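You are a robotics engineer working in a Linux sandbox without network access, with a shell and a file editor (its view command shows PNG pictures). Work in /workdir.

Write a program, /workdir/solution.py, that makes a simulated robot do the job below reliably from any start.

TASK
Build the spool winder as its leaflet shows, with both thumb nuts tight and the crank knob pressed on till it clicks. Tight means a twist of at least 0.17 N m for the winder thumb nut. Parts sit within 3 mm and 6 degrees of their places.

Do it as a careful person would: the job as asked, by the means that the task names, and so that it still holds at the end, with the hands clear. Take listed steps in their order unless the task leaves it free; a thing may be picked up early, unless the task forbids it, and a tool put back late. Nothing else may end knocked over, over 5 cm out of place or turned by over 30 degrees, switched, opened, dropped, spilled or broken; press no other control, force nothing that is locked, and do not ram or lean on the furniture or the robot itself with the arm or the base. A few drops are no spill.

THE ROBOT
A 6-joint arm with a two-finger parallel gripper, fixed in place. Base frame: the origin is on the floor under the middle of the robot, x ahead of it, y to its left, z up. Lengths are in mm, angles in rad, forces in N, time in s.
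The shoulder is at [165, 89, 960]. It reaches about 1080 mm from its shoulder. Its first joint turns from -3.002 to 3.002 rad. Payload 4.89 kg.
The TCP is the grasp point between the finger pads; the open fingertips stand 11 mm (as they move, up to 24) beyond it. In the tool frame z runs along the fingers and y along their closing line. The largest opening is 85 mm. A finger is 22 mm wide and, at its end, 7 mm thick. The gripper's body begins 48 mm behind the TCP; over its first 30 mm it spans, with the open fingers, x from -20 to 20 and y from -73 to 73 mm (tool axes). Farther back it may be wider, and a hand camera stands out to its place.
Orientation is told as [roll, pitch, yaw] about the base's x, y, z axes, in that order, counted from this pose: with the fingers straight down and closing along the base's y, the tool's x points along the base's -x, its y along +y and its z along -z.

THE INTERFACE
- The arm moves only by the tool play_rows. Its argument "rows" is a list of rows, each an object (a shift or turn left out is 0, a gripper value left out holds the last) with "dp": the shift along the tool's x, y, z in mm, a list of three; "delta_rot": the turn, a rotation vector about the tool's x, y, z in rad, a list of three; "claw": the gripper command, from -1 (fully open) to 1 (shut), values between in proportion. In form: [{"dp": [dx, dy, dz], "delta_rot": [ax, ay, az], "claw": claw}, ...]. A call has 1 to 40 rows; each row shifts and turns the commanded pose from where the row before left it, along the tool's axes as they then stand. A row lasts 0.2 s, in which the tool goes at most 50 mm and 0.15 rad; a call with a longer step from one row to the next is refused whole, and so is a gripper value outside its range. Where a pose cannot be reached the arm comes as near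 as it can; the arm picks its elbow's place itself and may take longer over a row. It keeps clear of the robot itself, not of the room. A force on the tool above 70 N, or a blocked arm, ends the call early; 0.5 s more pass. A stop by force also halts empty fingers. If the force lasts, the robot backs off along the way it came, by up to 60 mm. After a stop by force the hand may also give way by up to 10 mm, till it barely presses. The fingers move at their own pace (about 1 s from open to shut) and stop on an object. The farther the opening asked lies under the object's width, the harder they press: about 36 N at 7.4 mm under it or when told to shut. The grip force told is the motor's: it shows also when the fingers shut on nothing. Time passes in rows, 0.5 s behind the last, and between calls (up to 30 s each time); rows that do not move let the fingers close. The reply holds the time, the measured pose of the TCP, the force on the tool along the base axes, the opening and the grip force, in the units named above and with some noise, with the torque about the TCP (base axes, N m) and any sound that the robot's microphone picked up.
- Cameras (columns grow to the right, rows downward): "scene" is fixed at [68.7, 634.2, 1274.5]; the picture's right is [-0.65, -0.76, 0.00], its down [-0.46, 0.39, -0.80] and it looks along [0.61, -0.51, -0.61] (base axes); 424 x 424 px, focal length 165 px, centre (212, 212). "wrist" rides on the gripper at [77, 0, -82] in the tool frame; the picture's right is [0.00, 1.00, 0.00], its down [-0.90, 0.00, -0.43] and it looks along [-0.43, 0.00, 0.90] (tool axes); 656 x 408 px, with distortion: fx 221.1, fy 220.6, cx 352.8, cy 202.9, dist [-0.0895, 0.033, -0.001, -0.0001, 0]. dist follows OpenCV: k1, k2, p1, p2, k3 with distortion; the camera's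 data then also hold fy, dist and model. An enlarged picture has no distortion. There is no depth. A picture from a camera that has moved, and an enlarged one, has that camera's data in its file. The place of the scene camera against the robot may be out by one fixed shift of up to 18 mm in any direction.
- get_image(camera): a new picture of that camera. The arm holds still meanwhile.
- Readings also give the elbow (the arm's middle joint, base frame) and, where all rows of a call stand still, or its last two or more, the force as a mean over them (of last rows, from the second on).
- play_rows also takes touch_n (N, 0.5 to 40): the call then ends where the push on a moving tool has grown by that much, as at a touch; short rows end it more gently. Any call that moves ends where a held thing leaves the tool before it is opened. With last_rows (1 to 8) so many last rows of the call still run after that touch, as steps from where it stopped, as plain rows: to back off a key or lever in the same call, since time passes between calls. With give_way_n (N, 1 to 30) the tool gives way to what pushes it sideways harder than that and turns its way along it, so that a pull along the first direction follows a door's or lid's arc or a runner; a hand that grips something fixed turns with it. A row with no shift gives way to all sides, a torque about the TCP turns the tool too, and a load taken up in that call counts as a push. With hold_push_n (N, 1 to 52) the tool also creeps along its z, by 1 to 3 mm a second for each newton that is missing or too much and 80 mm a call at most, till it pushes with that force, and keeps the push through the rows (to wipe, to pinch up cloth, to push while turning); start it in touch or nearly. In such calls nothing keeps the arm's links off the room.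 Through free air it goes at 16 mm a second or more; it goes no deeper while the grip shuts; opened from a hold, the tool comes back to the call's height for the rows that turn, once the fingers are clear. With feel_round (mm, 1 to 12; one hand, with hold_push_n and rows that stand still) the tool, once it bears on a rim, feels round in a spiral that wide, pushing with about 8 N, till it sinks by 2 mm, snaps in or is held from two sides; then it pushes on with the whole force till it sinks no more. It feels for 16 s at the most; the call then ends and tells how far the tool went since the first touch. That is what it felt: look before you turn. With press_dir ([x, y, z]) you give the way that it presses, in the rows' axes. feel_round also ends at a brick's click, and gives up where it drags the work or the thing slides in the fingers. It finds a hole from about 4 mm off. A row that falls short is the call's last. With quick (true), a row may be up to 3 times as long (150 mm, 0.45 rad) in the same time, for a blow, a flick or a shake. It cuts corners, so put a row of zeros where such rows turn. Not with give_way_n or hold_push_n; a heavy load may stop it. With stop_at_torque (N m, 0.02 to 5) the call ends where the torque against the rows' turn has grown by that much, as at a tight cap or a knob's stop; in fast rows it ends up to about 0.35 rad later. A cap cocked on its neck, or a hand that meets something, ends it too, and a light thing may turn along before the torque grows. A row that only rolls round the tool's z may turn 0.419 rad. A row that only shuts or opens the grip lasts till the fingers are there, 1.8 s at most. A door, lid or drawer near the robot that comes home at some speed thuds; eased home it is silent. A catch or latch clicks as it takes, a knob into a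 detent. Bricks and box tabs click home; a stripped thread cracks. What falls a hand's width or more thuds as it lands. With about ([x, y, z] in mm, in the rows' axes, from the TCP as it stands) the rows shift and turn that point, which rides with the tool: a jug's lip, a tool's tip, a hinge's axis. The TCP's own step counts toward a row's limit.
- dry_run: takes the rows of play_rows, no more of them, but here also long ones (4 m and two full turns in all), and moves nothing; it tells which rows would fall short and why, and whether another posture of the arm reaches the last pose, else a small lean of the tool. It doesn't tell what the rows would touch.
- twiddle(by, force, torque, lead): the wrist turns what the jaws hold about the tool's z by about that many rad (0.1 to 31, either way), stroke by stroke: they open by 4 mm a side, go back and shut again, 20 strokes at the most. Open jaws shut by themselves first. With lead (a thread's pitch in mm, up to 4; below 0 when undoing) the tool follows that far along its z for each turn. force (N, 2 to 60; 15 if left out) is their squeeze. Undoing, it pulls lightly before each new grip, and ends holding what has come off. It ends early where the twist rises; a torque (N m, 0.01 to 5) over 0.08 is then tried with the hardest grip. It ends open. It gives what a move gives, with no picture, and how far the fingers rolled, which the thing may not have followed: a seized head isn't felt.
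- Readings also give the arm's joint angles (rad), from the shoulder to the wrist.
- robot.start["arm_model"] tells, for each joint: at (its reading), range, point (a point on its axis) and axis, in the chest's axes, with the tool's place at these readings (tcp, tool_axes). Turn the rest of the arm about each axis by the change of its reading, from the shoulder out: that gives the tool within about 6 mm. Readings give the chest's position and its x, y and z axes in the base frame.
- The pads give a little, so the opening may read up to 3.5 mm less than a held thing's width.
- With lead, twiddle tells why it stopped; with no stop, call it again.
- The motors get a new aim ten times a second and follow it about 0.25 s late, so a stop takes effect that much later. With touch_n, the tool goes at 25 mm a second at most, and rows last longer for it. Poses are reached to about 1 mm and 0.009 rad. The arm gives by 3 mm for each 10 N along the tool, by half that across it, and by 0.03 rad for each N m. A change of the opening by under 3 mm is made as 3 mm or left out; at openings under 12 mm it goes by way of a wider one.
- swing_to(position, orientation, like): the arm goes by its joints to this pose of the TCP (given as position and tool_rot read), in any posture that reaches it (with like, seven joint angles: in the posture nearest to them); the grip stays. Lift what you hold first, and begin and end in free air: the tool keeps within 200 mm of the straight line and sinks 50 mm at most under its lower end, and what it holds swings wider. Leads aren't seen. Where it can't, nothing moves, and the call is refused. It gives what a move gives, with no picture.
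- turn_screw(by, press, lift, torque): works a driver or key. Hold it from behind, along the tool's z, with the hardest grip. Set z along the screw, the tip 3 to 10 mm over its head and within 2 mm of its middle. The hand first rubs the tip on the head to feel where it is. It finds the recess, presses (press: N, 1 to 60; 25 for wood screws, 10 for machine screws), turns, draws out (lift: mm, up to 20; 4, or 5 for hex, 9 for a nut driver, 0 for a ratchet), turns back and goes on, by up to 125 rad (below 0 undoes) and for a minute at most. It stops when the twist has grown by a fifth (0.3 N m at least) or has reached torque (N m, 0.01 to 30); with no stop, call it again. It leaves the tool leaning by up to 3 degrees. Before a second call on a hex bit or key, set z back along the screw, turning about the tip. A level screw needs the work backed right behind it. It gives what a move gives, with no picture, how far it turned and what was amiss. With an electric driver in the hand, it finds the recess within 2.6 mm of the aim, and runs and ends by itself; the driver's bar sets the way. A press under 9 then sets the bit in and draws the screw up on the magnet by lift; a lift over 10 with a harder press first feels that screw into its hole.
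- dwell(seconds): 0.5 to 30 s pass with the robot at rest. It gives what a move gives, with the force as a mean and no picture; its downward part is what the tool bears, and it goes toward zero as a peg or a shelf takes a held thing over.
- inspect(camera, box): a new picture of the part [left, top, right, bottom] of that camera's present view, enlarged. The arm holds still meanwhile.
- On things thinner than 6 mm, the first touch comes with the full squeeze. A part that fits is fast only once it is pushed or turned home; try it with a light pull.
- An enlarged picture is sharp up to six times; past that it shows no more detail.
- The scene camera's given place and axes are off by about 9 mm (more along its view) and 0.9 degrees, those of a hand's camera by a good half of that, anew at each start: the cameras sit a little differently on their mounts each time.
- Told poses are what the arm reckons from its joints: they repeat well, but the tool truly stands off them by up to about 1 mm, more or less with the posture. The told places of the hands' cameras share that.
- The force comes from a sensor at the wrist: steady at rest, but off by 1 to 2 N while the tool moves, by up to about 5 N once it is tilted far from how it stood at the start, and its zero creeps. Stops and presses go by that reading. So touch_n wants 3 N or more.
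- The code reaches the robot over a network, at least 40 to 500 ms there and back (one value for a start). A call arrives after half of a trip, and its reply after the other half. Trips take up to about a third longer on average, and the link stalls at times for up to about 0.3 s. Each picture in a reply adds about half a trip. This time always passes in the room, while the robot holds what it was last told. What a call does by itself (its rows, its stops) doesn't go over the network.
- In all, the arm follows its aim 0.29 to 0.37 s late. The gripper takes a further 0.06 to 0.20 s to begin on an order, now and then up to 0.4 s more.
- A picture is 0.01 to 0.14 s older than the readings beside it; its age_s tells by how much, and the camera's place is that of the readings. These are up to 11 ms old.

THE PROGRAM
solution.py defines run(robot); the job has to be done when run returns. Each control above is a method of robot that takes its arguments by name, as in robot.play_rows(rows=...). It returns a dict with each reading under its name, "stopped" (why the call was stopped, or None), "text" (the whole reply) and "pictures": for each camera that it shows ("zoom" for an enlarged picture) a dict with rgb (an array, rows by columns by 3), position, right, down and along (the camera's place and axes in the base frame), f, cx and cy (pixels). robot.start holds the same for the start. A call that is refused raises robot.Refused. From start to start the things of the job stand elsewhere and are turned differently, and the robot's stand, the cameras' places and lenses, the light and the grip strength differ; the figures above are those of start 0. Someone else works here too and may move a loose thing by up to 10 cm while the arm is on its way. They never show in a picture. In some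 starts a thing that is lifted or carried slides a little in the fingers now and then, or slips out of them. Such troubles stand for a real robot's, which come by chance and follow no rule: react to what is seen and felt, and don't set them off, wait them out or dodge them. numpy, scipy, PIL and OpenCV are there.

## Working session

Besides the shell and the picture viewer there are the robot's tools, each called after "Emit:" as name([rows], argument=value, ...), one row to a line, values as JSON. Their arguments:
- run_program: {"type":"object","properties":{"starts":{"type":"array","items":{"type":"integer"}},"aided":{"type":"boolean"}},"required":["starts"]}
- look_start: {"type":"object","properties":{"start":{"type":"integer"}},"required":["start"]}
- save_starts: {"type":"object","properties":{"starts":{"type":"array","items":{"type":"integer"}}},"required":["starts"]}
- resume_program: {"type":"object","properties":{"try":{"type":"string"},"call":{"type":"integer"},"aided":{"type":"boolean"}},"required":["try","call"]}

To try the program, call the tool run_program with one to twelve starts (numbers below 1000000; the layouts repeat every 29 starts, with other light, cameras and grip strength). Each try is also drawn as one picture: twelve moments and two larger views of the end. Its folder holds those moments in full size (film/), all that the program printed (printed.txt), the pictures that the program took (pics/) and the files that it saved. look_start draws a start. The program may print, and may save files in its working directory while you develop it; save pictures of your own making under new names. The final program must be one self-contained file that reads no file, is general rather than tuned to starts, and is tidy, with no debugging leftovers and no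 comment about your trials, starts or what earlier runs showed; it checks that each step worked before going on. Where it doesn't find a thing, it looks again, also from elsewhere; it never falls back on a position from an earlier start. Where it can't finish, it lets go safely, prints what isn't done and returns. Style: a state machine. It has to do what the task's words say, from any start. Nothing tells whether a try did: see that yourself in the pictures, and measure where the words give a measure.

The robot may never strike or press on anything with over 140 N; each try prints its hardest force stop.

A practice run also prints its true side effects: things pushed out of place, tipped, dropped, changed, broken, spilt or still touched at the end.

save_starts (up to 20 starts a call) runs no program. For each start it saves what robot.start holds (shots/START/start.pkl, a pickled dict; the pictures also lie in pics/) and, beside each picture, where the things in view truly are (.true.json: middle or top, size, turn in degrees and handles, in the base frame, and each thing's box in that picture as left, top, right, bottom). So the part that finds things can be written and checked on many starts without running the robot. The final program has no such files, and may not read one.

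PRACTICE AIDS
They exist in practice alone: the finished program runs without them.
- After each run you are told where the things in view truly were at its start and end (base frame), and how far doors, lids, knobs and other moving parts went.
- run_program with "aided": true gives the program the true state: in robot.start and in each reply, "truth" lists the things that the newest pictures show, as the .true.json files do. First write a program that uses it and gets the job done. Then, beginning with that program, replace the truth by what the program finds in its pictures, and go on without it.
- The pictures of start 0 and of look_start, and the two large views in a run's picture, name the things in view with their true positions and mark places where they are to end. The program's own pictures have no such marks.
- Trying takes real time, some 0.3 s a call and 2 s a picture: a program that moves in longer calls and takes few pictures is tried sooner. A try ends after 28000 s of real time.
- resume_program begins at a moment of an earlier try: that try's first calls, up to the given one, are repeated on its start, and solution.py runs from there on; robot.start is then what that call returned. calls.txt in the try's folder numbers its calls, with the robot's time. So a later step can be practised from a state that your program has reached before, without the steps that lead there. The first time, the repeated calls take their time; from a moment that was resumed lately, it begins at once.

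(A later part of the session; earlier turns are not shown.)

```bash
cd /workdir; cat dev/p9_hand.py dev/p4_parts.py; sed -n 1,45p dev/p3_kit.py
```

```text
# ----------------------------------------------------------------------------- handling the parts

GOOD_TWIST, LEAST_TWIST = 0.26, 0.22    # N m that a nut should bear, and has to; the task asks for 0.17


class Hand:
    """Picks a part up, carries it and fits it."""

    def __init__(self, gauge):
        self.gauge, self.pilot, self.arm, self.world = gauge, gauge.pilot, gauge.arm, gauge.world
        self.part = self.held = self.plan = self.goal = None

    @property
    def holding(self):
        return self.part is not None and -5.0 < self.arm.opening - self.plan.hold.width < 2.5

    @property
    def gap(self):
        """How far the held part stands above its goal."""
        return (self.arm.pose @ self.held).p[2] - self.goal.p[2]

    def check_grip(self):
        if not self.holding:
            raise Setback("the fingers read %.0f mm: they do not hold the %s" % (self.arm.opening, self.part.kind.name))

    def pick(self, part, plan):
        arm, kind, tool = self.arm, part.kind, plan.pick.tool
        part.pose, part.fallen = tool @ plan.held, True
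        terrain = self.world.terrain()
        rise = max(12.0 - terrain.hand_gap(tool, plan.pick.opening, terrain.ROOMY),
                   12.0 + part.pose.apply(kind.points)[:, 2].max() - tool.apply(hand_points(round(plan.pick.opening))[0])[:, 2].min())
        self.pilot.travel(tool.shifted(UP * rise), terrain, opening=plan.pick.opening)
        if not self.gauge.last_look(part):
            raise Setback("the %s is no longer where it was measured" % kind.name)
        tool = part.pose @ plan.held.inverse()
        arm.settle(tool.shifted(UP * rise))
        if arm.move(tool, step=4.0, touch_n=6.0, rest=1) and arm.pose.p[2] > tool.p[2] + 1.5:
            raise Setback("the fingers met something %.0f mm above the grip" % (arm.pose.p[2] - tool.p[2]))
        if kind.width < THIN and part.pose.tilt > 1.0:
            arm.move(tool.shifted(UP * -2.0), step=0.5, touch_n=3.0)
        self.part, self.plan, self.held = part, plan, plan.held
        arm.set_opening(0.0)
        SHOW(arm, "grip")
        self.check_grip()
        self.held = self.centred(arm.pose.inverse() @ part.pose)
        self.pilot.go(arm.line(arm.aim, arm.aim.shifted(UP * 18.0), 6.0))
        self.check_grip()

    def centred(self, held):
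        """The pose that the closing pads give the part: midway between them."""
        if self.plan.hold.by_ends:
            return held.shifted(vec(0.0, -held.apply(self.part.kind.centre)[1], 0.0))
        point = held.p + held.axis * ((self.plan.hold.grip - held.p) @ held.axis)
        held = held.turned(swing_between(held.axis, held.axis * vec(1, 0, 1)), point).shifted(vec(0.0, -point[1], 0.0))
        if self.part.kind is BRIDGE:
            held = held.spun(-wrap(np.arctan2(-held.R[1, 0], held.R[1, 1]), np.pi))
        return held

    def carry(self, height):
        """Brings the part to this height over its goal, allowing for what it has slid in the fingers."""
        kind = self.part.kind
        self.goal = self.plan.goal
        over = self.goal.shifted(UP * (height + 12.0))
        self.pilot.travel(over @ self.held.inverse(), self.world.terrain(self.part), load=self.held.apply(kind.points))
        self.check_grip()
        self.held = self.gauge.in_hand(kind, self.held, self.plan.hold.grip)
        self.aim(height)

    def aim(self, height):
        self.arm.settle(self.goal.shifted(UP * height) @ self.held.inverse())
        self.check_grip()
        LOG("aim", (self.world.kit.R.T @ ((self.arm.pose @ self.held).p - self.goal.p)).round(2))

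    def lower(self, gap, force, step=1.5):
        """Goes down till the part stands at this gap or bears with this force."""
        self.arm.move(self.arm.aim.shifted(UP * (gap - self.gap)), step=step, touch_n=force)
        SHOW(self.arm, "lower gap %.1f" % self.gap)
        self.check_grip()

    def bear_down(self, poses, force, **options):
        """Follows the poses while the held part is kept pressed down with this force."""
        self.arm.follow(poses, hold_push_n=force, press_dir=(self.arm.aim.R.T @ -UP).tolist(), **options)
        self.arm.aim = self.arm.pose
        SHOW(self.arm, "bear gap %.1f" % self.gap)
        self.check_grip()

    def twisted(self, angle, centre=None):
        """The way of the tool that turns the held part about the vertical through its foot or the centre."""
        centre = (self.arm.pose @ self.held).p if centre is None else centre
        count = int(np.ceil(abs(angle) / 0.06))
        return [self.arm.aim.turned(UP * angle * k / count, centre) for k in range(1, count + 1)]

    def swing(self, angle, centre):
        """Turns the held, seated part, with the gears under it, about this centre."""
        self.arm.follow(self.twisted(angle, centre), rest=1, touch_n=15.0)
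        SHOW(self.arm, "swing %.2f" % angle)

    def slide_home(self, travel):
        """Lowers the part over its peg or into its hole. Where it bears on the rim, it is tried
        at places round about, and at last slid round under a push.
        """
        end, over = self.plan.place.drop or -1.5, self.arm.aim
        self.lower(end, 6.0)
        if self.gap > travel - 3.0:
            self.lower(end, 12.0, step=1.0)
        for radius, angle in (*grid([1.4], SPINS[::4]), *grid([2.8], SPINS[::2])):
            if self.gap > travel - 3.0:
                self.pilot.go([self.arm.aim.shifted(UP * 3.5)])
                self.arm.settle(Pose(vec(*over.p[:2], self.arm.aim.p[2]) + radius * heading(angle), over.R))
                self.lower(end, 7.0)
        if self.gap > travel - 3.0:
            self.pilot.go([self.arm.aim.shifted(UP * 3.5), Pose(vec(*over.p[:2], self.arm.aim.p[2] + 2.0), over.R)])
            self.bear_down([self.arm.aim] * 4, 9.0, feel_round=7.0)
            if self.gap > travel - 3.0:
                raise Setback("the %s does not find its way in" % self.part.kind.name)
            self.lower(end, 6.0)

    def fit_loose(self, travel):
        """A part that catches on a shoulder on its way down is moved in a small circle under a light push."""
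        self.slide_home(travel)
        drop = self.plan.place.drop
        for radius in (0.0, 1.0, 1.5):
            if self.gap > drop + 1.5 and radius:
                middle = self.arm.aim
                self.bear_down([middle.shifted(radius * heading(k * np.pi / 6)) for k in range(13)] + [middle], 4.0)
            if self.gap > drop + 1.5:
                self.lower(drop - 4.0, 12.0, step=1.0)

    def fit_gear(self, travel):
        """Where the teeth meet those of its neighbour, the gear is lifted and turned a little."""
        self.slide_home(travel)
        for angle in (0.1, 0.1, -0.3, -0.1):
            if self.gap < 1.5:
                break
            self.pilot.go([self.arm.aim.shifted(UP * 3.0)])
            self.pilot.go(self.twisted(angle))
            self.goal = self.goal.spun(angle)
            self.lower(-1.5, 6.0)

    def fit_pin(self, travel):
        self.slide_home(travel)
        self.lower(-6.0, 14.0, step=0.7)

    def fit_crank(self, travel):
        self.fit_loose(travel)
        angle = wrap(bearing(self.world.kit.R[:, 0]) - bearing(self.goal.R[:, 0]))
        if self.gap < 2.5 and abs(angle) > 0.05:
            self.swing(angle, self.goal.p)
            self.goal = self.goal.spun(angle)

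    def fit_hub(self, travel):
        """The hub's square socket is hidden: it is turned under a light push till it begins to sink."""
        self.lower(-1.5, 5.0)
        way, top = np.sign(self.arm.kin.solve(self.arm.pose)[1]) or 1.0, self.gap
        for _ in range(18):
            if self.gap < top - 1.0 or self.gap < travel - 2.0:
                self.lower(-2.5, 12.0, step=1.0)
                if self.gap < travel - 8.0:
                    return
                top = self.gap
            self.bear_down(self.twisted(0.18 * way), 3.0)
        raise Setback("the hub does not sink onto its square")

    def fit_knob(self, travel):
        self.slide_home(travel)
        if not self.arm.clicks:
            self.lower(-12.0, 30.0, step=0.7)

    def fingers_to(self, tool, opening):
        """Brings the empty fingers down to a pose at a seated part."""
        self.pilot.travel(tool.shifted(UP * 25.0), self.world.terrain(), opening=opening)
        if self.arm.move(tool, step=3.0, touch_n=6.0, rest=1) and self.arm.pose.p[2] > tool.p[2] + 1.5:
            raise Setback("the fingers met something on their way down")
        self.arm.settle(tool)

    def run_down(self, tool, height):
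        """Screws the nut down from this height till it stops; the tool's pose is for the seated nut."""
        for _ in range(6):
            self.arm.settle(tool.shifted(UP * height))
            stopped = self.arm.twiddle(by=31.0, force=15.0, torque=0.25, lead=1.0)
            SHOW(self.arm, "twiddle from %.1f to %.1f" % (height, self.arm.pose.p[2] - tool.p[2]))
            height = max(height - 2.5, 0.0)
            if stopped:
                return
        raise Setback("the nut turns without coming tight")

    def tighten(self, tool):
        """Turns the nut on in small steps with the hardest grip. Returns the twist that it has borne twice."""
        arm, opening, twists = self.arm, self.arm.opening, [0.0, 0.0]
        for _ in range(4):
            arm.settle(tool.turned(UP * 0.45, tool.p))
            rest, steps = arm.twist, 0
            arm.set_opening(0.0)
            while steps < 18 and sorted(twists)[-2] < GOOD_TWIST:
                self.pilot.go([arm.aim.turned(-UP * 0.05, tool.p)])
                twists, steps = twists + [arm.twist - rest], steps + 1
            arm.set_opening(opening)
            LOG("twists", np.round(twists[-steps:], 2).tolist(), "rest", rest)
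            if sorted(twists)[-2] >= GOOD_TWIST:
                break
        return sorted(twists)[-2]

    def press(self, tool):
        """Pushes down on a part with the shut fingertips; the tool's pose is for the first touch."""
        self.fingers_to(tool.shifted(UP * 8.0), 0.0)
        self.arm.move(tool.shifted(UP * -18.0), step=0.7, touch_n=38.0)
        SHOW(self.arm, "press")

    def push(self, tool, shift):
        """Slides a part before the shut fingertips. Returns how far they went."""
        self.fingers_to(tool, 0.0)
        self.arm.move(tool.shifted(shift), step=5.0, touch_n=10.0)
        SHOW(self.arm, "push")
        length = (self.arm.pose.p - tool.p) @ unit(shift)
        self.withdraw(30.0)
        return length

    def wind(self, tool, angle, centre):
        """Takes the seated knob with the tool at this pose and turns the crank by it."""
        self.fingers_to(tool, KNOB.width + 12.0)
        self.arm.set_opening(0.0)
        self.swing(angle, centre)
        self.arm.set_opening(KNOB.width + 12.0)

    def withdraw(self, height=15.0):
        self.pilot.go(self.arm.line(self.arm.aim, self.arm.aim.shifted(UP * height), 5.0))

    def set_down(self):
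        self.lower(self.plan.place.drop or -4.0, 4.0)

    def put_back(self):
        """Returns the held part to where it was taken from."""
        self.goal, self.plan.place = self.part.pose, self.plan.pick
        self.pilot.travel(self.goal.shifted(UP * 50.0) @ self.held.inverse(), self.world.terrain(self.part),
                          load=self.held.apply(self.part.kind.points))
        self.set_down()
        self.release()
        self.withdraw()

    def let_go(self):
        self.part = None
        self.arm.set_opening(self.plan.pick.opening)
        self.withdraw()

    def release(self):
        part = self.part
        part.pose = (self.arm.pose @ self.held).shifted(-UP * min(self.gap, self.plan.place.drop))
        part.fallen = part.pose.tilt > 0.3
        self.arm.set_opening(self.plan.place.opening)
        self.part = None


# ----------------------------------------------------------------------------- the parts

@dataclass(eq=False)
class Kind:
    """A kind of part. The pads take it by the cylinder of this width between the two heights."""
    name: str
    shape: Shape
    width: float
    zone: tuple
    spin: float = 0.0            # the period of its looks about its axis; 0 when it is round
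    reversible: bool = False     # either end may point up
    teeth: tuple = ()            # (tip radius, bottom, top) of each ring of teeth
    peg_offset: float = 0.0      # how far along x the peg on its top stands from its axis

    def __post_init__(self):
        self.bulk = Shape()
        self.bulk.solids, self.bulk.corners = list(self.shape.solids), list(self.shape.corners)
        for radius, bottom, top in self.teeth:
            self.bulk.turned([(radius, bottom), (radius, top)], rims=())
        corners = self.bulk.vertices
        self.height = corners[:, 2].max()
        self.centre = (corners.min(0) + corners.max(0)) / 2
        self.radius = np.linalg.norm(corners - self.centre, axis=1).max()
        self.points = np.vstack([corners, self.shape.samples[::2, :3]])
        self.stands = self.height < 3.0 * self.width or self.radius > 100.0 or bool(self.teeth)
        self.lies = self.radius < 25.0 or not self.stands
        self.peg = vec(self.peg_offset, 0.0, self.height)


def gear_shape(colour, root, shaft):
    return Shape(colour).turned([(root, 0), (root, 10.5), (10, 10.5), (10, shaft)], rims=(1, 2, 3))


def with_square(shape, z):
    side = (-6.25, 6.25)
    return shape.block(side, side, (z, z + 12.9)).block(side, side, (z + 12.9, z + 15.4), taper=1.3)


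def bridge_shape():
    shape = Shape("teal", spacing=2.5).block((-149.9, 149.9), (-18.9, 18.9), (0, 9.8))
    for place, radius in zip(STUDS + AXLE_HOLES, (3.45, 3.45, 10.6, 4.5, 4.5, 10.6)):
        shape.bore(radius, 0, 9.8, at=place[:2])
    return shape


def crank_shape():
    shape = Shape("orange").turned([(13, 0), (13, 12)]).block((10, CRANK_ARM), (-8, 8), (0, 11.3))
    shape.turned([(8, 0), (8, 11.3)], at=(CRANK_ARM, 0), rims=())
    shape.turned([(4, 11.3), (4, 27), (3, 28)], at=(CRANK_ARM, 0), kind=METAL)
    for k, z in product(range(4), (0, 12)):
        side, along = 6.5 * heading(k * np.pi / 2), 6.5 * heading((k + 1) * np.pi / 2)
        shape.line(side - along + UP * z, side + along + UP * z, side, HOLE)
    return shape


CRANK_ARM = 36.0
AXLE = Kind("axle", Shape().turned([(2.8, 0), (4, 1.2), (4, 52.6), (2.7, 53.8)]), 8, (2, 52), reversible=True)
SPACER = Kind("spacer", Shape("white").turned([(9, 0), (9, 11.7)]).bore(4.6, 0, 11.7), 18, (0, 11.7), reversible=True)
CRANK_GEAR = Kind("crank gear", with_square(gear_shape("orange", 35.3, 44.3), 44.3), 20, (10.5, 44),
                  spin=np.pi / 2, teeth=((42, 0, 10.5),))
DOUBLE_GEAR = Kind("double gear", Shape("blue").turned(
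    [(14.2, 0), (14.2, 12), (32.2, 12), (32.2, 22.5), (9.9, 22.5), (9.9, 32.3)], rims=(3, 4, 5)).bore(4.25, 0, 32.3),
    20, (22.5, 32.3), teeth=((21, 0, 12), (39, 12, 22.5)))
IDLER_GEAR = Kind("idler gear", gear_shape("yellow", 17.3, 20.4).bore(4.25, 0, 20.4), 20, (10.5, 20.4),
                  teeth=((24, 0, 10.5),))
SPINDLE_GEAR = Kind("spindle gear", with_square(gear_shape("green", 17.3, 32.1), 32.1), 20, (10.5, 32),
                    spin=np.pi / 2, teeth=((24, 0, 10.5),))
PILLAR = Kind("pillar", Shape("black").turned([(8.9, 0), (8.9, 33.7)]).bore(3.3, 0, 33.7), 18, (0, 33.7), reversible=True)
BRIDGE = Kind("bridge", bridge_shape(), 38, (0, 9.8), spin=2 * np.pi, reversible=True)
NUT = Kind("thumb nut", Shape("red").turned([(7, 0), (7, 4)], rims=(0,), kind=METAL)
           .turned([(11.85, 4), (11.85, 14)]).bore(3.6, 0, 14), 24, (4, 14))
CRANK = Kind("crank", crank_shape(), 26, (0, 12), spin=2 * np.pi, peg_offset=CRANK_ARM)
HUB = Kind("spool hub", Shape("white").turned(
    [(13.1, 0), (13.1, 20.5), (35.9, 20.5), (35.9, 24.5), (26, 24.5), (26, 50), (21.9, 61.6)], rims=(0, 2, 3, 4, 6)),
    52, (24.5, 50))
POST = Kind("guide post", Shape("purple").turned([(5, 0), (5, 11), (7.85, 11), (7.85, 97.3)], rims=(0, 2, 3))
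            .turned([(3, 97.3), (3, 114.7), (2.2, 115.6)], rims=(0, 2), kind=METAL), 16, (11, 97))
KNOB = Kind("crank knob", Shape("black").turned([(9.8, 0), (9.8, 16.5), (10.85, 24.5), (8.6, 29.6)], rims=(0, 3))
            .bulge(10.85, 24.5).bore(4.25, 0), 20.5, (0, 26))
ROLLER = Kind("guide roller", Shape("pink").turned(
    [(12.9, 0), (12.9, 4.5), (9, 6), (9, 10), (12.9, 11.5), (12.9, 16)], rims=(0, 1, 4, 5)).bore(3.4, 0, 16),
    26, (0, 16), reversible=True)
STOCK = {AXLE: 4, SPACER: 2, CRANK_GEAR: 1, DOUBLE_GEAR: 1, IDLER_GEAR: 1, SPINDLE_GEAR: 1, PILLAR: 2, BRIDGE: 1,
         NUT: 2, CRANK: 1, HUB: 1, POST: 1, KNOB: 1, ROLLER: 1}


def lookalikes(kind):
    return (PILLAR, KNOB) if kind in (PILLAR, KNOB) else (kind,)


def rest_on(kind, R, place):
    """The part turned by R, its centre over the place and its lowest point at the place's height."""
    pose = Pose(place - R @ kind.centre, R)
    return pose.shifted(UP * (place[2] - pose.apply(kind.points)[:, 2].min()))


@dataclass(eq=False)
class Part:
    kind: Kind
    pose: Pose
    placed: bool = False
    measured: bool = False
    fallen: bool = False

    @property
    def centre(self):
        return self.pose.apply(self.kind.centre)

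    @property
    def leeway(self):
        """How far from its last known place the part may be."""
        return np.clip(8.0 + 0.5 * self.kind.radius, 18.0, 32.0) if self.fallen else 8.0

    def overlaps(self, other):
        return any(a.kind.bulk.reaches(a.pose.inverse().apply([b.centre]), 4.0) for a, b in ((self, other), (other, self)))


# ----------------------------------------------------------------------------- the kit

AXLE_HOLES = [vec(x, 0.0, 0.0) for x in (-75.95, -18.65, 38.65, 80.95)]
POST_HOLE = vec(-5.95, 58.0, 0.0)
STUDS = [vec(-135.95, 0.0, 0.0), vec(135.95, 0.0, 0.0)]
PLATE_HOLES = np.array(AXLE_HOLES + [POST_HOLE])
BRIDGE_LENGTH = 300.0
BOARD, TABLE = -16.0, -25.0
BOARD_X, BOARD_Y = (-398.0, 402.0), (-200.2, 139.8)
PLATE_X, PLATE_Y = (-150.0, 152.0), (-46.0, 72.0)
RACK_LIMITS = (190.2, 390.2), (90.5, 117.0), (BOARD, BOARD + 14.0)
RACK_PLACES = [vec(206.2 + 42.0 * k, 104.0, BOARD) for k in range(5)]


def fixtures_shape():
    """The kit's board with its plate, rack, studs, rests and pins."""
    shape = Shape().block(BOARD_X, BOARD_Y, (TABLE, BOARD)).block(PLATE_X, PLATE_Y, (BOARD, 0))
    shape.block(*RACK_LIMITS)
    for stud in STUDS:
        shape.turned([(2.9, 0), (2.9, 58)], at=stud[:2])
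    for x in (-98.5, 100.5):
        shape.block((x - 5, x + 5), (-154, -95), (BOARD, BOARD + 10))
    for place in grid(206.2 + 55.0 * np.arange(4), (-22.3, 37.6)):
        shape.turned([(2, BOARD), (2, BOARD + 6)], at=place)
    return shape.turned([(4.6, BOARD), (4.6, BOARD + 6)], at=(335.3, -116.0))


FIXTURES = fixtures_shape()
RACK = Shape().block(*RACK_LIMITS)
STUD = Shape().turned([(2.9, -58), (2.9, -0.9), (2.0, 0)], rims=(0, 2))
BRIDGE_REST = vec(0.0, -125.0, BOARD + 10.0)
SURROUNDINGS = Shape().block((-800, 800), (350, 500), (TABLE, 270)).block((650, 800), (-450, 500), (TABLE, 270))


def plate_shape():
    shape = Shape()
    for hole in AXLE_HOLES:
        shape.bore(4.05, 0.0, at=hole[:2])
    return shape.bore(5.05, 0.0, at=POST_HOLE[:2])


def blobs(mask, least=1):
    """The pixel coordinates of each connected region."""
```

```bash
cd /workdir; cat dev/mc_plan.py; cat dev/ov.py | head -60; cat dev/stress.py
```

```text
# Monte Carlo of the planner: random places of a step's part in recorded worlds.  usage: mc_plan.py SEED N STEPS...
exec(open('/workdir/dev/ov.py').read())
import zlib
def LOG(*a): pass
def LOGPLAN(*a): pass
RUNS=[f.split('/')[1] for f in sorted(glob.glob('runs/024*/shots.pkl')) if 'start10' not in f]+['025_start3','022_start1','022_start2','022_start4']
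SN={}
for r in RUNS:
    D=load(r); SN[r]=(D['snaps'],D['states'][-1][2])
def world_of(r,k):
    snaps,last=SN[r]; S=[s for s in snaps if s['step']==k][0]; kin=Kinematics(S['start'])
    w=World(kin,Pose(*S['kit'])); w.parts=[Part(KINDS[n],Pose(*q),pl,me) for n,q,pl,me in S['parts']]
    w.cloths=np.frombuffer(zlib.decompress(S['cloths']),np.uint8).reshape(Terrain.SIZE).astype(np.float32)+np.float32(TABLE)
    step=leaflet()[k]; done=[p.pose.p for p in w.parts if p.placed]
    nxt=[s for s in snaps if s['step']==k+1]
    cand=[Pose(*q) for n,q,pl,_ in nxt[0]['parts'] if pl and n==step.kind.name] if nxt else [Pose(p,R) for n,p,R,pl in last if pl and n==step.kind.name]
    q=max(cand,key=lambda q:min([norm(q.p-d) for d in done]+[99]))
    seat=Pose(vec(*q.p[:2],w.kit.p[2]+step.level),w.kit.R)
    return w,step,seat
def scatter(w,part,rng,tilts,clear=8.0,xs=(-60,400),ys=(-220,250)):
    T=w.terrain(part)
    while 1:
        p=w.kit.apply([rng.uniform(*xs),rng.uniform(*ys),0]); p[2]=w.ground([p])[0]
        if norm((p-w.kin.origin)[:2])>1065: continue
        R=turn(UP*rng.uniform(0,6.28))@turn([0,rng.choice(tilts),0])@turn(UP*rng.uniform(0,6.28)*(part.kind.spin>0))
        pose=rest_on(part.kind,R,p); pts=pose.apply(part.kind.points); flat=pts*vec(1,1,0)+UP*p[2]
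        if T.gaps(flat,int(clear)).min()>-0.5 and np.ptp(w.ground(pts))<0.5: return tidied(part.kind,pose,w)
def attempt(w,step,seat,part):
    b=Builder.__new__(Builder); b.world,b.step,b.seat,b.part=w,step,seat,part; b.travel={SPACER:42,PILLAR:58,ROLLER:18}.get(step.kind,15); b.detours=0
    class G: locate=staticmethod(lambda p:True)
    b.gauge=G; out=[]
    for _ in range(6):
        b.part=part
        try:
            s=b.plan()
            if s is State.MAKE_ROOM: s=b.make_room(); out.append('room' if s is State.PICK else 'shift')
            if s is State.SHIFT:
                pl=Planner(w,part); b.grasp=next(pl.parkings(),None)
                if not b.grasp:
                    t=next(pl.pushes(),None)
                    if not t: out.append('none'); continue
                    part.pose=part.pose.shifted(t[1]-8*unit(t[1])); out.append('push%s'%(w.kit.R.T@t[1]).round()[:2]); continue
        except Setback: return out+['FAIL']
        if not b.parking: return out+['%.1f'%b.grasp.cost]
        b.part.pose=tidied(b.part.kind,b.grasp.place.tool@b.grasp.held,w); out.append('park%d'%np.degrees(b.part.pose.tilt))
        if 0.05<b.part.pose.tilt<1.3: b.part.pose=rest_on(b.part.kind,w.kit.R,vec(*b.part.centre[:2],w.kit.p[2]+BOARD))
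    return out+['LOOP']
if __name__=='__main__':
  rng=np.random.default_rng(int(sys.argv[1]))
  for i in range(int(sys.argv[2])):
    r=rng.choice(RUNS); k=int(rng.choice(list(map(int,sys.argv[3:])))); w,step,seat=world_of(r,k)
    part=[p for p in w.parts if not p.placed and p.kind in lookalikes(step.kind)][0]; part.kind=step.kind
    tilts={KNOB:[np.pi/2],AXLE:[np.pi/2],POST:[np.pi/2]}.get(step.kind,[0,np.pi/2] if step.kind.lies else [0])
    part.pose=scatter(w,part,rng,tilts); c=w.kit.inverse().apply(part.centre); t=time.time(); tilt=np.degrees(part.pose.tilt); d=norm((part.centre-w.kin.origin)[:2])
    rel=np.degrees(wrap(bearing(part.pose.axis)-w.kin.azimuth(part.centre))); ax=np.degrees(bearing(w.kit.R.T@part.pose.axis))
    print(r,k,step.kind.name,c.round().astype(int),'d %.0f tilt %.0f rel %.0f ax %.0f'%(d,tilt,rel,ax),*attempt(w,step,seat,part),'%.0fs'%(time.time()-t),flush=True)
import sys; sys.path.insert(0,'/workdir/dev')
from mont import *
import time,glob
for _f in sorted(glob.glob('/workdir/dev/p[0-9a-z]_*.py')): exec(compile(open(_f).read(),_f,'exec'))
def pics_of(D,tag=None):
    m=Pose(*D['m'])
    return [Picture(s['pic'],m,D['gains'],s['op']) for s in D['shots'] if tag is None or s['tag']==tag]
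def overlay(shape,pose,pic,k=2,blockers=(),crop=True,gain=1.2):
    im=cv2.resize((pic.rgb*gain).clip(0,255).astype(np.uint8),None,fx=k,fy=k,interpolation=cv2.INTER_CUBIC)
    if pose is not None:
      e=Edges(shape,pose,pic,blockers)
      for q,kind in zip(e.pixels,e.kinds):
        cv2.circle(im,tuple(int(v) for v in np.rint(((q+0.5)*k-0.5)*8)),12,[(0,255,0),(0,255,255),(255,255,0)][int(kind)],-1,cv2.LINE_AA,3)
    return sq(im) if crop else im
def ortho(pics,kit,z,x=(-520,520),y=(-260,320),k=1.6):
    xs=np.arange(x[0],x[1],1/k); ys=np.arange(y[1],y[0],-1/k)
    P=kit.apply(np.stack([*np.meshgrid(xs,ys),np.full((len(ys),len(xs)),z)],-1))
    out=np.zeros(P.shape,np.float32); best=np.full(P.shape[:2],-1e9)
    for p in pics:
        q=p.project(P); w=np.minimum(q,p.size-q).min(-1)/p.size[1]; m=(w>best)&(w>0)
        im=cv2.remap(p.rgb,q[...,0].astype(np.float32),q[...,1].astype(np.float32),cv2.INTER_CUBIC)
        out[m]=im[m]; best[m]=w[m]
    return out.clip(0,255).astype(np.uint8)
def recal(D):
    kit=Pose(*D['kit'])
    sg=[(p,plate_holes_in(p,kit)) for p in pics_of(D,'calib')+pics_of(D,'tile') if p.contains(p.project(kit.apply(PLATE_HOLES)),10).sum()>=4]
    m,kit,r=adjust([s for s in sg if s[1] is not None],kit); D['m']=(m.p,m.R); D['kit']=(kit.p,kit.R); return D
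def LOG(*a): print(*a)
def tagged(D,*tags):
    m=Pose(*D['m'])
    return [(s['tag'],Picture(s['pic'],m,D['gains'],s['op'])) for s in D['shots'] if any(s['tag']==t or (t.endswith(':') and s['tag'].startswith(t)) or (t.startswith(':') and s['tag'].endswith(t)) for t in tags)]
KINDS={k.name:k for k in STOCK}
def world_at(D,tag,nth=0,kin=None):
    st=[s for s in D['states'] if s[0]==tag][nth]
    w=World(kin,Pose(*D['kit'])); w.cloths=np.full(Terrain.SIZE,TABLE,np.float32); w.parts=[Part(KINDS[n],Pose(p,R),pl) for n,p,R,pl in st[2]]; return w
def view(run,*tags,cols=4,w=330,h=300,out='/tmp/v.png',crop=True):
    D=load(run); T=tagged(D,*tags)
    mont([(sq if crop else (lambda x:x))((p.rgb*1.15).clip(0,255).astype(np.uint8)) for t,p in T],cols,out,w,h,labels=[t for t,p in T]); print(len(T))
def last_state_pose(D,tag,kind):
    return [Pose(p,R) for n,p,R,pl in [s for s in D['states'] if s[0]==tag][0][2] if n==kind.name]

def PATCH(b):
    """dev: drops parts on purpose while they are carried"""
    arm, hand = b.arm, b.hand
    rng = np.random.default_rng(int(abs(arm.pose.p.sum()) * 10) + SEED)
    done, carry, follow = set(), hand.carry, arm.follow
    def bad_carry(height):
        k = b.steps.index(b.step)
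        if k in done or k not in DROP_STEPS or rng.random() > DROP_P:
            done.add(k); return carry(height)
        done.add(k); frac = rng.uniform(0.05, 0.95)
        def bad_follow(poses, opening=None, rest=0, **o):
            poses = list(poses)
            if norm((poses[-1].p - arm.aim.p)[:2]) < 30.0:
                return follow(poses, opening, rest, **o)
            n = int(frac * len(poses)); arm.follow = follow
            if n > 2: follow(poses[:n - 2])
            follow(poses[max(n - 2, 0):n + 2], opening=min(arm.opening + 14.0, 85.0))
            follow([arm.aim] * 3, opening=0.0)
            print('DROP', k, hand.part.kind.name, b.world.kit.inverse().apply(arm.pose.p).round(0))
            return 'dropped'
        arm.follow = bad_follow
        try: carry(height)
        finally: arm.follow = follow
    hand.carry = bad_carry
    if globals().get('FAST_NUTS'):
        b.hand.tighten = lambda tool: 0.3
    give_up = b.leave
    def leave():
        if b.step is not None and b.step.part is None: print('GAVE UP at', b.steps.index(b.step), b.step.kind.name)
        return give_up()
    b.leave = leave
```

```bash
cd /workdir; cat dev/p6_find.py dev/p7_gauge.py
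```

```text
# ----------------------------------------------------------------------------- finding the parts

SEARCHED_X, SEARCHED_Y = (-510.0, 500.0), (-228.0, 310.0)


def attitudes(kind, tilts, count):
    """Rotations with the part's axis at these tilts, each in that many directions."""
    spins = np.arange(24) * np.pi / 12 if kind.spin > np.pi else [0.0]
    for tilt in tilts:
        if kind.reversible and tilt > np.pi / 2:
            continue
        ways = 1 if np.sin(tilt) < 0.01 else count
        for way in range(ways // 2 if kind.reversible and tilt == np.pi / 2 else ways):
            for spin in spins:
                yield turn(heading(2 * np.pi * way / ways) * tilt) @ turn(UP * spin)


class Survey:
    """Finds the missing parts roughly in a set of pictures of the table.

    Parts of the fallen kinds may rest any way up, and on top of other things. Where earlier
    pictures from the same places are given, such parts are looked for in what has changed.
    """

    def __init__(self, world, pictures, fallen, earlier=()):
        self.world, self.pictures, self.kit, self.fallen = world, pictures, world.kit, fallen
        self.earlier, self.terrain = dict(zip(pictures, earlier)), world.terrain()

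    def known_solids(self):
        return [part.pose.apply(corners) for part in self.world.parts for corners in part.kind.bulk.corners]

    def levels(self, kind, points):
        return np.rint(self.terrain.levels(points)) if kind in self.fallen else self.world.ground(points)

    def views_of(self, point):
        """The pictures that show this point, the best first."""
        def border(picture):
            pixel = picture.project(point)
            return np.minimum(pixel, picture.size - pixel).min() / picture.scale_at(point)

        ranked = sorted(self.pictures, key=lambda p: -min(border(p), 50.0) - 40.0 * unit(p.camera.p - point)[2])
        return ranked[:1] + [picture for picture in ranked[1:3] if border(picture) > 12.0]

    def regions(self, picture, colour):
        """The masks' regions of this colour that no known thing explains."""
        scale = picture.f / (picture.camera.p[2] - self.kit.p[2])
        known = self.known_solids()
        if colour == "black":
            value = picture.smooth.max(2)
            ground = cv2.morphologyEx(value, cv2.MORPH_CLOSE, np.ones((int(45 * scale),) * 2, np.uint8))
            mask = (value < 0.55 * ground) & (value - picture.smooth.min(2) < 0.45 * value)
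            known.append(self.kit.apply(RACK.vertices))
        else:
            mask = likeness(picture.smooth, colour) > 0.5
        mask = (mask & ~picture.covered(known, 1.0)).astype(np.uint8)
        for operation, size in ((cv2.MORPH_CLOSE, 3.0), (cv2.MORPH_OPEN, 7.0)):
            disc = cv2.getStructuringElement(cv2.MORPH_ELLIPSE, (int(size * scale) | 1,) * 2)
            mask = cv2.morphologyEx(mask, operation, disc)
        return blobs(mask, 60 * scale ** 2)

    def changes(self, picture):
        """The mask of the pixels near which the picture differs from the earlier one, known parts aside."""
        if picture not in self.earlier:
            return np.ones(picture.size[::-1], np.uint8)
        before, scale = self.earlier[picture], picture.f / (picture.camera.p[2] - self.kit.p[2])
        pixels = np.stack(np.meshgrid(*map(np.arange, picture.size)), -1)
        old = sample(before.smooth, before.project(picture.on_level(pixels, self.kit.p[2] + BOARD)))
        slack, least, near = (np.ones((int(size * scale) | 1,) * 2, np.uint8) for size in (5.0, 2.5, 26.0))
        change = np.maximum(picture.smooth - cv2.dilate(old, slack), cv2.erode(old, slack) - picture.smooth) / (old + 30.0)
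        mask = (change.max(2) > 0.12) & ~picture.covered(self.known_solids(), 2.0)
        return cv2.dilate(cv2.morphologyEx(mask.astype(np.uint8), cv2.MORPH_OPEN, least), near)

    def searched(self, points):
        local = self.kit.inverse().apply(points)
        return ((local[..., 0] > SEARCHED_X[0]) & (local[..., 0] < SEARCHED_X[1])
                & (local[..., 1] > SEARCHED_Y[0]) & (local[..., 1] < SEARCHED_Y[1])
                & np.any([picture.contains(picture.project(points)) for picture in self.pictures], axis=0))

    def resting_poses(self, kind, point, reach):
        """The ways that the part may stand, lie or lean on the board's edge about here."""
        grounds = self.levels(kind, [point] + [point + reach * heading(a) for a in np.arange(8) * np.pi / 4])
        levels, counts = np.unique(grounds, return_counts=True)
        turns = [*attitudes(kind, (0.0,), 1)]
        if kind.lies:
            turns += attitudes(kind, (np.pi / 2,), max(12, 2 * int(0.8 * kind.radius)))
        if kind in self.fallen and kind.radius < 55.0:
            turns += attitudes(kind, (0.9, 1.3, 1.9, 2.3, np.pi), 4 if kind.spin > np.pi else 12)
        if kind.spin < np.pi and np.ptp(grounds) > 1.0:
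            turns += attitudes(kind, (min(0.6, 7.0 / kind.radius),), 4)
        return [rest_on(kind, self.kit.R @ R, vec(*point[:2], level)) for R in turns
                for level in levels[np.argsort(-counts)[:3]]]

    def carried(self, kind, pose):
        """Whether the part at this pose rests on something, neither floating nor sunk."""
        points = pose.apply(kind.points)
        return -5.0 < (points[:, 2] - self.levels(kind, points)).min() < 3.0

    def fit_near(self, kind, point):
        """The best resting pose of the part with its centre about here."""
        pictures, reach = self.views_of(point), 7.0 + 0.3 * kind.radius
        blockers = self.world.blockers(point)[1:]
        maps = edge_maps(pictures, kind.shape.colour, point, kind.radius + reach)
        ranked = search(kind.shape, self.resting_poses(kind, point, kind.radius), grid(span(reach, 0.6), span(reach, 0.6), [0]), maps)
        ranked.sort(key=lambda item: not self.carried(kind, item[1]))
        fits = [refine(kind.shape, pose, pictures, (2, 2, 0.3, 0.03, 0.03, 0.15), pivot=kind.centre, blockers=blockers)
                for _, pose in ranked[:4]]
        return max(fits, key=lambda fit: fit.quality)

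    def by_colour(self, kinds):
        """Fits of these kinds of one colour to the regions of that colour."""
        regions, found, seen = [], [], []
        for picture in self.pictures:
            for pixels in self.regions(picture, kinds[0].shape.colour):
                flat = picture.on_level(pixels, self.kit.p[2] - 8.0)
                if kinds[0] in self.fallen:
                    flat = picture.on_level(pixels, self.terrain.hit(picture.camera.p, flat.mean(0))[2])
                regions.append((picture.contains(pixels).all(), flat))
        for _, flat in sorted(regions, key=lambda region: (not region[0], -len(region[1]))):
            middle, extent = flat.mean(0), np.ptp(flat, axis=0).max()
            if self.searched(middle) and all(norm(middle - other) > 0.4 * size for other, size in seen):
                seen.append((middle, extent))
                found += [(kind, self.fit_near(kind, middle)) for kind in kinds
                          if 0.6 * kind.radius < extent < 2.6 * kind.radius + 8.0]
        return found

    def by_outline(self, kind):
        """Fits of a part that only its edges tell from what lies under it."""
        size = 40.0 + min(kind.radius, 25.0)
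        cells = self.kit.apply(grid(np.arange(*SEARCHED_X, size) + size / 2, np.arange(*SEARCHED_Y, size) + size / 2, [BOARD]))
        shifts = grid(span(size / 2 + 1, 0.7), span(size / 2 + 1, 0.7), [0]) @ self.kit.R.T
        views, hints = [self.views_of(cell)[0] for cell in cells], []
        for picture in self.pictures:
            maps, changes = [EdgeMaps(picture, kind.shape.colour, self.kit.p)], self.changes(picture)
            for cell in (cell for cell, view in zip(cells, views) if view is picture):
                changed = sample(changes, picture.project(cell + shifts + UP * 10.0)[None])[0] > 0
                free = shifts[self.vacant(cell + shifts) & changed]
                if len(free):
                    hints.append(search(kind.shape, self.resting_poses(kind, cell, 0.7 * size), free, maps)[0])
        hints.sort(key=lambda hint: -hint[0])
        fits = [self.fit_near(kind, pose.apply(kind.centre)) for _, pose in hints[:16]]
        return [(kind, Fit(fit.pose, fit.quality - self.doubt(kind, fit.pose), fit.share)) for fit in fits]

    def doubt(self, kind, pose):
        """What fitted as well in the earlier pictures, or does so when shifted aside, is no part."""
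        views = self.views_of(pose.apply(kind.centre))
        if self.earlier:
            return judge(kind.shape, pose, [self.earlier[view] for view in views]).quality
        ways = [self.kit.R @ heading(k * np.pi / 2) for k in range(4)] + [pose.axis, -pose.axis] * (pose.tilt > 1.0)
        return 0.7 * max(judge(kind.shape, pose.shifted(1.8 * kind.radius * way), views).quality for way in ways)

    def vacant(self, points):
        """Which of the points lie neither on a known part nor on the plate's lettering."""
        x, y, _ = self.kit.inverse().apply(points).T
        free = self.searched(points)
        if self.earlier:
            return free
        free &= ~((x > 10.0) & (x < 130.0) & (y > -52.0) & (y < -22.0))
        for part in self.world.parts:
            local = part.pose.apply(part.kind.points) @ self.kit.R - self.kit.p @ self.kit.R
            free &= ~((x > local[:, 0].min() - 2) & (x < local[:, 0].max() + 2) & (y > local[:, 1].min() - 2) & (y < local[:, 1].max() + 2))
        return free

    def adopt(self, found, least, doubted):
        """Takes the best fits as parts, as many of each look as the kit holds."""
        for kind, fit in sorted(found, key=lambda item: -item[1].quality):
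            part = Part(kind, fit.pose, fallen=kind in self.fallen)
            if (fit.quality > least and self.world.lacks(kind) and not any(other.overlaps(part) for other in self.world.parts)
                    and not any(other.kind in lookalikes(kind) and norm(other.centre - part.centre) < 8.0 for other in doubted)):
                self.world.parts.append(part)
                LOG("adopt", kind.name, "%.2f" % fit.quality, self.kit.inverse().apply(part.centre).round(), "tilt %.0f" % np.degrees(part.pose.tilt)) if self.fallen else None

    def cloths(self):
        """The height of the cloths, as heaps over the large orange and teal patches."""
        cover = np.zeros(Terrain.SIZE, np.uint8)
        known = self.known_solids()
        for picture in self.pictures:
            hue = np.maximum(likeness(picture.smooth, "rust"), likeness(picture.smooth, "teal")) > 0.5
            rows, columns = np.nonzero(hue & ~picture.covered(known, 4.0))
            local = self.kit.inverse().apply(picture.on_level(np.column_stack([columns, rows]), self.kit.p[2] - 10.0))
            local = local[(np.abs(local[:, 0] - np.mean(BOARD_X)) > np.ptp(BOARD_X) / 2 + 10.0) | (local[:, 1] > BOARD_Y[1] + 10.0)]
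            cells = np.clip(np.rint(local[:, :2] - Terrain.CORNER).astype(int), 0, np.array(Terrain.SIZE[::-1]) - 1)
            cover[cells[:, 1], cells[:, 0]] = 1
        cover = cv2.morphologyEx(cover, cv2.MORPH_CLOSE, np.ones((5, 5), np.uint8))
        cover = cv2.morphologyEx(cover, cv2.MORPH_OPEN, np.ones((11, 11), np.uint8))
        return TABLE + np.minimum(2.0 * cv2.distanceTransform(cover, cv2.DIST_L2, 3), 75.0)

    def run(self, doubted):
        for kinds in ([CRANK_GEAR, CRANK], [DOUBLE_GEAR], [IDLER_GEAR], [SPINDLE_GEAR], [NUT], [ROLLER], [PILLAR, KNOB],
                      [POST], [BRIDGE]):
            if any(map(self.world.lacks, kinds)):
                self.adopt(self.by_colour([*filter(self.world.lacks, kinds)]), 0.15, doubted)
        for kind in filter(self.world.lacks, (HUB, SPACER, AXLE) + (PILLAR, KNOB) * bool(self.earlier)):
            self.adopt(self.by_outline(kind), 0.2, doubted)


# ----------------------------------------------------------------------------- measuring the parts

def best_of(fits):
    return max(fits, key=lambda fit: fit.quality)


def polish(kind, pose, pictures, blockers, spreads=(3.0, 3.0, 3.0, 0.15, 0.15, 0.15)):
    """Fits a part's whole pose, with the turn of its square where it has one."""
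    reaches = (3.5,) * int(kind.radius > 25.0) + (2.0, 1.2, 0.7, 0.5)
    fit = refine(kind.shape, pose, pictures, spreads, pivot=kind.centre, reaches=reaches, blockers=blockers)
    if 0.0 < kind.spin < np.pi:
        fit = best_of(judge(kind.shape, fit.pose.spun(a), pictures, blockers) for a in np.arange(0.0, kind.spin, 0.08))
        fit = refine(kind.shape, fit.pose, pictures, spreads, pivot=kind.centre, reaches=reaches[-3:], blockers=blockers)
    return fit


def flipped(kind, pose):
    return pose @ Pose(UP * kind.height, turn([np.pi, 0.0, 0.0]))


def tidied(kind, pose, world):
    """The same pose, stood upright or laid flat if it nearly is; a round part gets a level y axis."""
    if kind.reversible and pose.axis[2] < 0:
        pose = flipped(kind, pose)
    centre, level = pose.apply(kind.centre), unit(np.cross(UP, pose.axis) + 1e-9 * world.kit.R[:, 1])
    if pose.tilt < min(0.045, 1.0 / kind.radius):
        R = turn(swing_between(pose.axis, UP)) @ pose.R if kind.spin else world.kit.R
    elif kind.spin:
        R = pose.R
    else:
        R = np.column_stack([np.cross(level, pose.axis), level, pose.axis])
        flat = world.rested(kind, turn(level * (np.pi / 2 - pose.tilt)) @ R, centre)
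        if kind.reversible and pose.axis[2] < 0.08 and norm(flat.apply(kind.centre) - centre) < 1.2:
            return flat
    return Pose(centre - R @ kind.centre, R)


class Gauge:
    """Measures loose, held and placed parts in close pictures."""

    def __init__(self, pilot):
        self.pilot, self.world, self.eye, self.arm = pilot, pilot.world, pilot.eye, pilot.arm

    def candidates(self, kind, part, pictures, thorough):
        """Fits of a part of this kind about where the part was last seen."""
        point, blockers = part.centre, self.world.blockers(part.centre, part)
        turns = [part.pose.R, flipped(kind, part.pose).R][:1 if kind.reversible else 2]
        if kind.spin > np.pi:
            turns += [R @ turn(UP * np.pi) for R in turns]
        if thorough and kind.spin > np.pi:
            turns += attitudes(kind, (0.0, 0.3, np.pi / 2, 2.8), 6)
        elif thorough:
            turns += attitudes(kind, np.arange(13) * np.pi / 12, 20)
        rise, across = 21.0 if part.fallen else 9.0 if thorough else 4.0, span(part.leeway, 0.7 + 0.2 * part.fallen)
        maps = edge_maps(pictures, kind.shape.colour, point, kind.radius + part.leeway + 3.0)
        ranked = search(kind.shape, [Pose(point - R @ kind.centre, R) for R in turns],
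                        grid(across, across, span(rise, 1.0 + part.fallen / 2)), maps)
        starts = []
        for _, pose in ranked:
            if len(starts) < 6 and all(norm(rotvec_of(pose.R @ other.R.T)) > 0.4 if kind.spin > np.pi
                                       else angle_between(pose.axis, other.axis) > 0.4 for other in starts):
                starts.append(pose)
        if thorough and kind.lies:
            lying = [self.world.rested(kind, R, point) for R in attitudes(kind, (np.pi / 2,), 64)]
            starts += [pose for _, pose in search(kind.shape, lying, grid(across, across, [0]), maps)[:2]]
        if thorough and not kind.stands:
            swings, shifts = grid(span(0.13, 0.06), span(0.13, 0.06), [0]), grid(*[span(6.0, 0.6)] * 3)
            starts = [search(kind.shape, [pose.turned(pose.R @ swing, pose.apply(kind.centre)) for swing in swings], shifts, maps)[0][1]
                      for pose in starts]
        return [polish(kind, pose, pictures, blockers) for pose in starts]

    def identify(self, part, pictures, kinds, thorough):
        """The best kind and fit for the part, and its lead over any reading that differs from it.

        A fit counts less where it is half hidden, floats, is sunk in the kit or shows another part.
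        """
        terrain, twins = self.world.terrain(part), [other for other in self.world.parts if other.kind in kinds and other is not part]
        found = [(kind, fit) for kind in kinds for fit in self.candidates(kind, part, pictures, thorough)]
        for kind, fit in found:
            points = fit.pose.apply(kind.points)
            fit.quality *= np.sqrt(min(fit.share / 0.75, 1.0))
            if terrain.gaps(points, terrain.TIGHT).min() > 4.0:
                fit.quality *= 0.75
            if (abs(fit.pose.axis[2]) < 0.8 and FIXTURES.reaches(terrain.back.apply(points), -1.6)
                    or any(norm(other.centre - fit.pose.apply(kind.centre)) < 0.4 * kind.width for other in twins)):
                fit.quality *= 0.5
        kind, fit = max(found, key=lambda item: item[1].quality)
        period = np.pi if kind.reversible else 2 * np.pi
        rivals = [other.quality for other_kind, other in found if other_kind is not kind
                  or abs(wrap(angle_between(other.pose.axis, fit.pose.axis), period)) > 0.25]
        return kind, fit, fit.quality - max(rivals, default=0.0)

    def locate(self, part):
        """Measures a loose part, and tells it from its lookalike. Returns whether it is there."""
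        terrain, pictures = self.world.terrain(), []
        radius = min(part.kind.radius + 1.25 * part.leeway, 170.0)
        least = {None: 0.35, "white": 0.42}.get(part.kind.shape.colour, 0.27)
        for count in (2, 1, 1):
            pictures += self.pilot.study(part.centre, radius, count, terrain, pictures)
            for thorough in (True,) if part.fallen else (False, True):
                kind, fit, lead = self.identify(part, pictures, lookalikes(part.kind), thorough)
                LOG("locate", kind.name, len(pictures), thorough, "q %.2f lead %.2f tilt %.0f" % (fit.quality, lead, np.degrees(fit.pose.tilt)))
                enough, margin = (least + 0.15, 0.15) if thorough else (max(least + 0.08, 0.44), 0.12)
                sure = fit.quality > enough and lead > margin * fit.quality
                if sure:
                    break
            if sure:
                break
            if fit.quality < (least if len(pictures) == 4 else 0.7 * least):
                return False
            if part.fallen and fit.quality > least:
                part.kind, part.pose = kind, fit.pose
        part.kind, part.pose = kind, tidied(kind, fit.pose, self.world)
        part.measured, part.fallen = True, False
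        return True

    def last_look(self, part):
        """Whether the part still lies where it was measured; takes up a small difference."""
        kind = part.kind
        picture = self.eye.close_up(part.centre, kind.radius + 4.0)
        fit = refine(kind.shape, part.pose, [picture], (0.7, 0.7, 0.2, 0, 0, 0), blockers=self.world.blockers(part.centre, part))
        LOG("last look q %.2f share %.2f" % (fit.quality, fit.share), (fit.pose.p - part.pose.p).round(2))
        if fit.share < 0.25:
            return True
        if fit.quality < 0.22 or norm(fit.pose.p - part.pose.p) > 2.0:
            return False
        part.pose = fit.pose
        return True

    def in_hand(self, kind, held, grip):
        """The held part's pose in the tool frame, as far as a picture shows that it has changed.

        The part may have slid out along the fingers, sunk, or swung between the pads.
        """
        tool = self.arm.pose
        pose, pivot = tool @ held, held.inverse().apply(grip)
        picture = self.eye.close_up(pose.apply(kind.centre), min(kind.radius + 8.0, 80.0))
        spreads = (1.0, 0.4, 1.0, 0.01, 0.025, 0.06 if kind.spin else 0.0)

        def fits(shifts, swings):
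            for shift in shifts:
                for swing in swings:
                    guess = pose.turned(tool.R[:, 1] * swing, tool.apply(grip)).shifted(shift)
                    fit = refine(kind.shape, guess, [picture], spreads, axes=tool.R, pivot=pivot)
                    astray = (fit.pose.apply(pivot) - guess.apply(pivot)) @ unit(np.cross(tool.R[:, 1], UP))
                    fit.quality -= 0.004 * norm(shift) + 0.06 * bool(swing) + min(0.04 * astray ** 2, 0.08)
                    yield fit

        ways = [-UP, tool.axis] if tool.axis[2] > -0.95 else [-UP]
        slides = [np.zeros(3)] + [way * length for way in ways for length in (2.5, 5.0, 7.5, 10.0, 13.0)]
        fit = best_of(fits(slides, [0.0]))
        if fit.quality < 0.35:
            fit = best_of([fit, *fits(slides, (-0.45, -0.3, -0.18, -0.08, 0.08, 0.18, 0.3, 0.45))])
        new = tool.inverse() @ fit.pose
        LOG("in hand q %.2f share %.2f" % (fit.quality, fit.share), (new.apply(pivot) - grip).round(2), np.degrees(rotvec_of(new.R @ held.R.T)).round(1))
        return new if fit.quality > 0.22 else held

    def sight(self, shape, pose, top, part=None):
        """The pose of a peg or hole; top is the point of its shape on the axis, at a known height."""
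        middle, terrain, pictures = pose.apply(top), self.world.terrain(), []
        blockers = self.world.blockers(middle, part)
        spins = np.arange(0.0, part.kind.spin, 0.07) if part and part.kind.spin else [0.0]
        radius = 26.0 + (0.6 * part.kind.peg_offset if part else 0.0)
        for count in (2, 1, 1):
            pictures += self.pilot.study(middle - UP * 6.0, radius, count, terrain, pictures, slant=0.45)
            maps = edge_maps(pictures, shape.colour, middle, radius + 4.0)
            ranked = search(shape, [pose.spun(spin) for spin in spins], grid(span(8, 0.5), span(8, 0.5), [0]), maps, blockers)
            fit = best_of(refine(shape, guess, pictures, (2, 2, 0.3, 0.015, 0.015, 0.1), pivot=top, blockers=blockers)
                          for guess in [pose] + [guess for _, guess in ranked[:3]])
            LOG("sight q %.2f" % fit.quality, (fit.pose.apply(top) - middle).round(2), "spin %.0f" % np.degrees(rotvec_of(fit.pose.R @ pose.R.T)[2]))
            if fit.quality > 0.35:
                return fit.pose
        raise Setback("the peg or hole for the part is not seen where it should be")

    def on_seat(self, part, seat, reach):
        """The fit of a part that was put on this seat, within reach of it and wherever along its peg it stands."""
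        kind, terrain, pictures = part.kind, self.world.terrain(), []
        point, blockers = seat.apply(kind.centre), self.world.blockers(seat.p, part)
        for count in (2, 1):
            pictures += self.pilot.study(point + UP * 4.0, kind.radius + reach + 7.0, count, terrain, pictures, slant=0.7)
            maps = edge_maps(pictures, kind.shape.colour, point, kind.radius + reach + 17.0)
            shifts = grid(span(reach, 0.6), span(reach, 0.6), np.arange(-3, 20, 0.6))
            _, start = search(kind.shape, [seat], shifts, maps, blockers)[0]
            fit = best_of(polish(kind, pose, pictures, blockers, (2, 2, 3, 0.05, 0.05, 0.1)) for pose in (seat, start))
            LOG("on seat q %.2f" % fit.quality, (self.world.kit.R.T @ (fit.pose.p - seat.p)).round(2), "tilt %.1f" % np.degrees(fit.pose.tilt))
            if fit.quality > 0.35:
                break
        return fit
```

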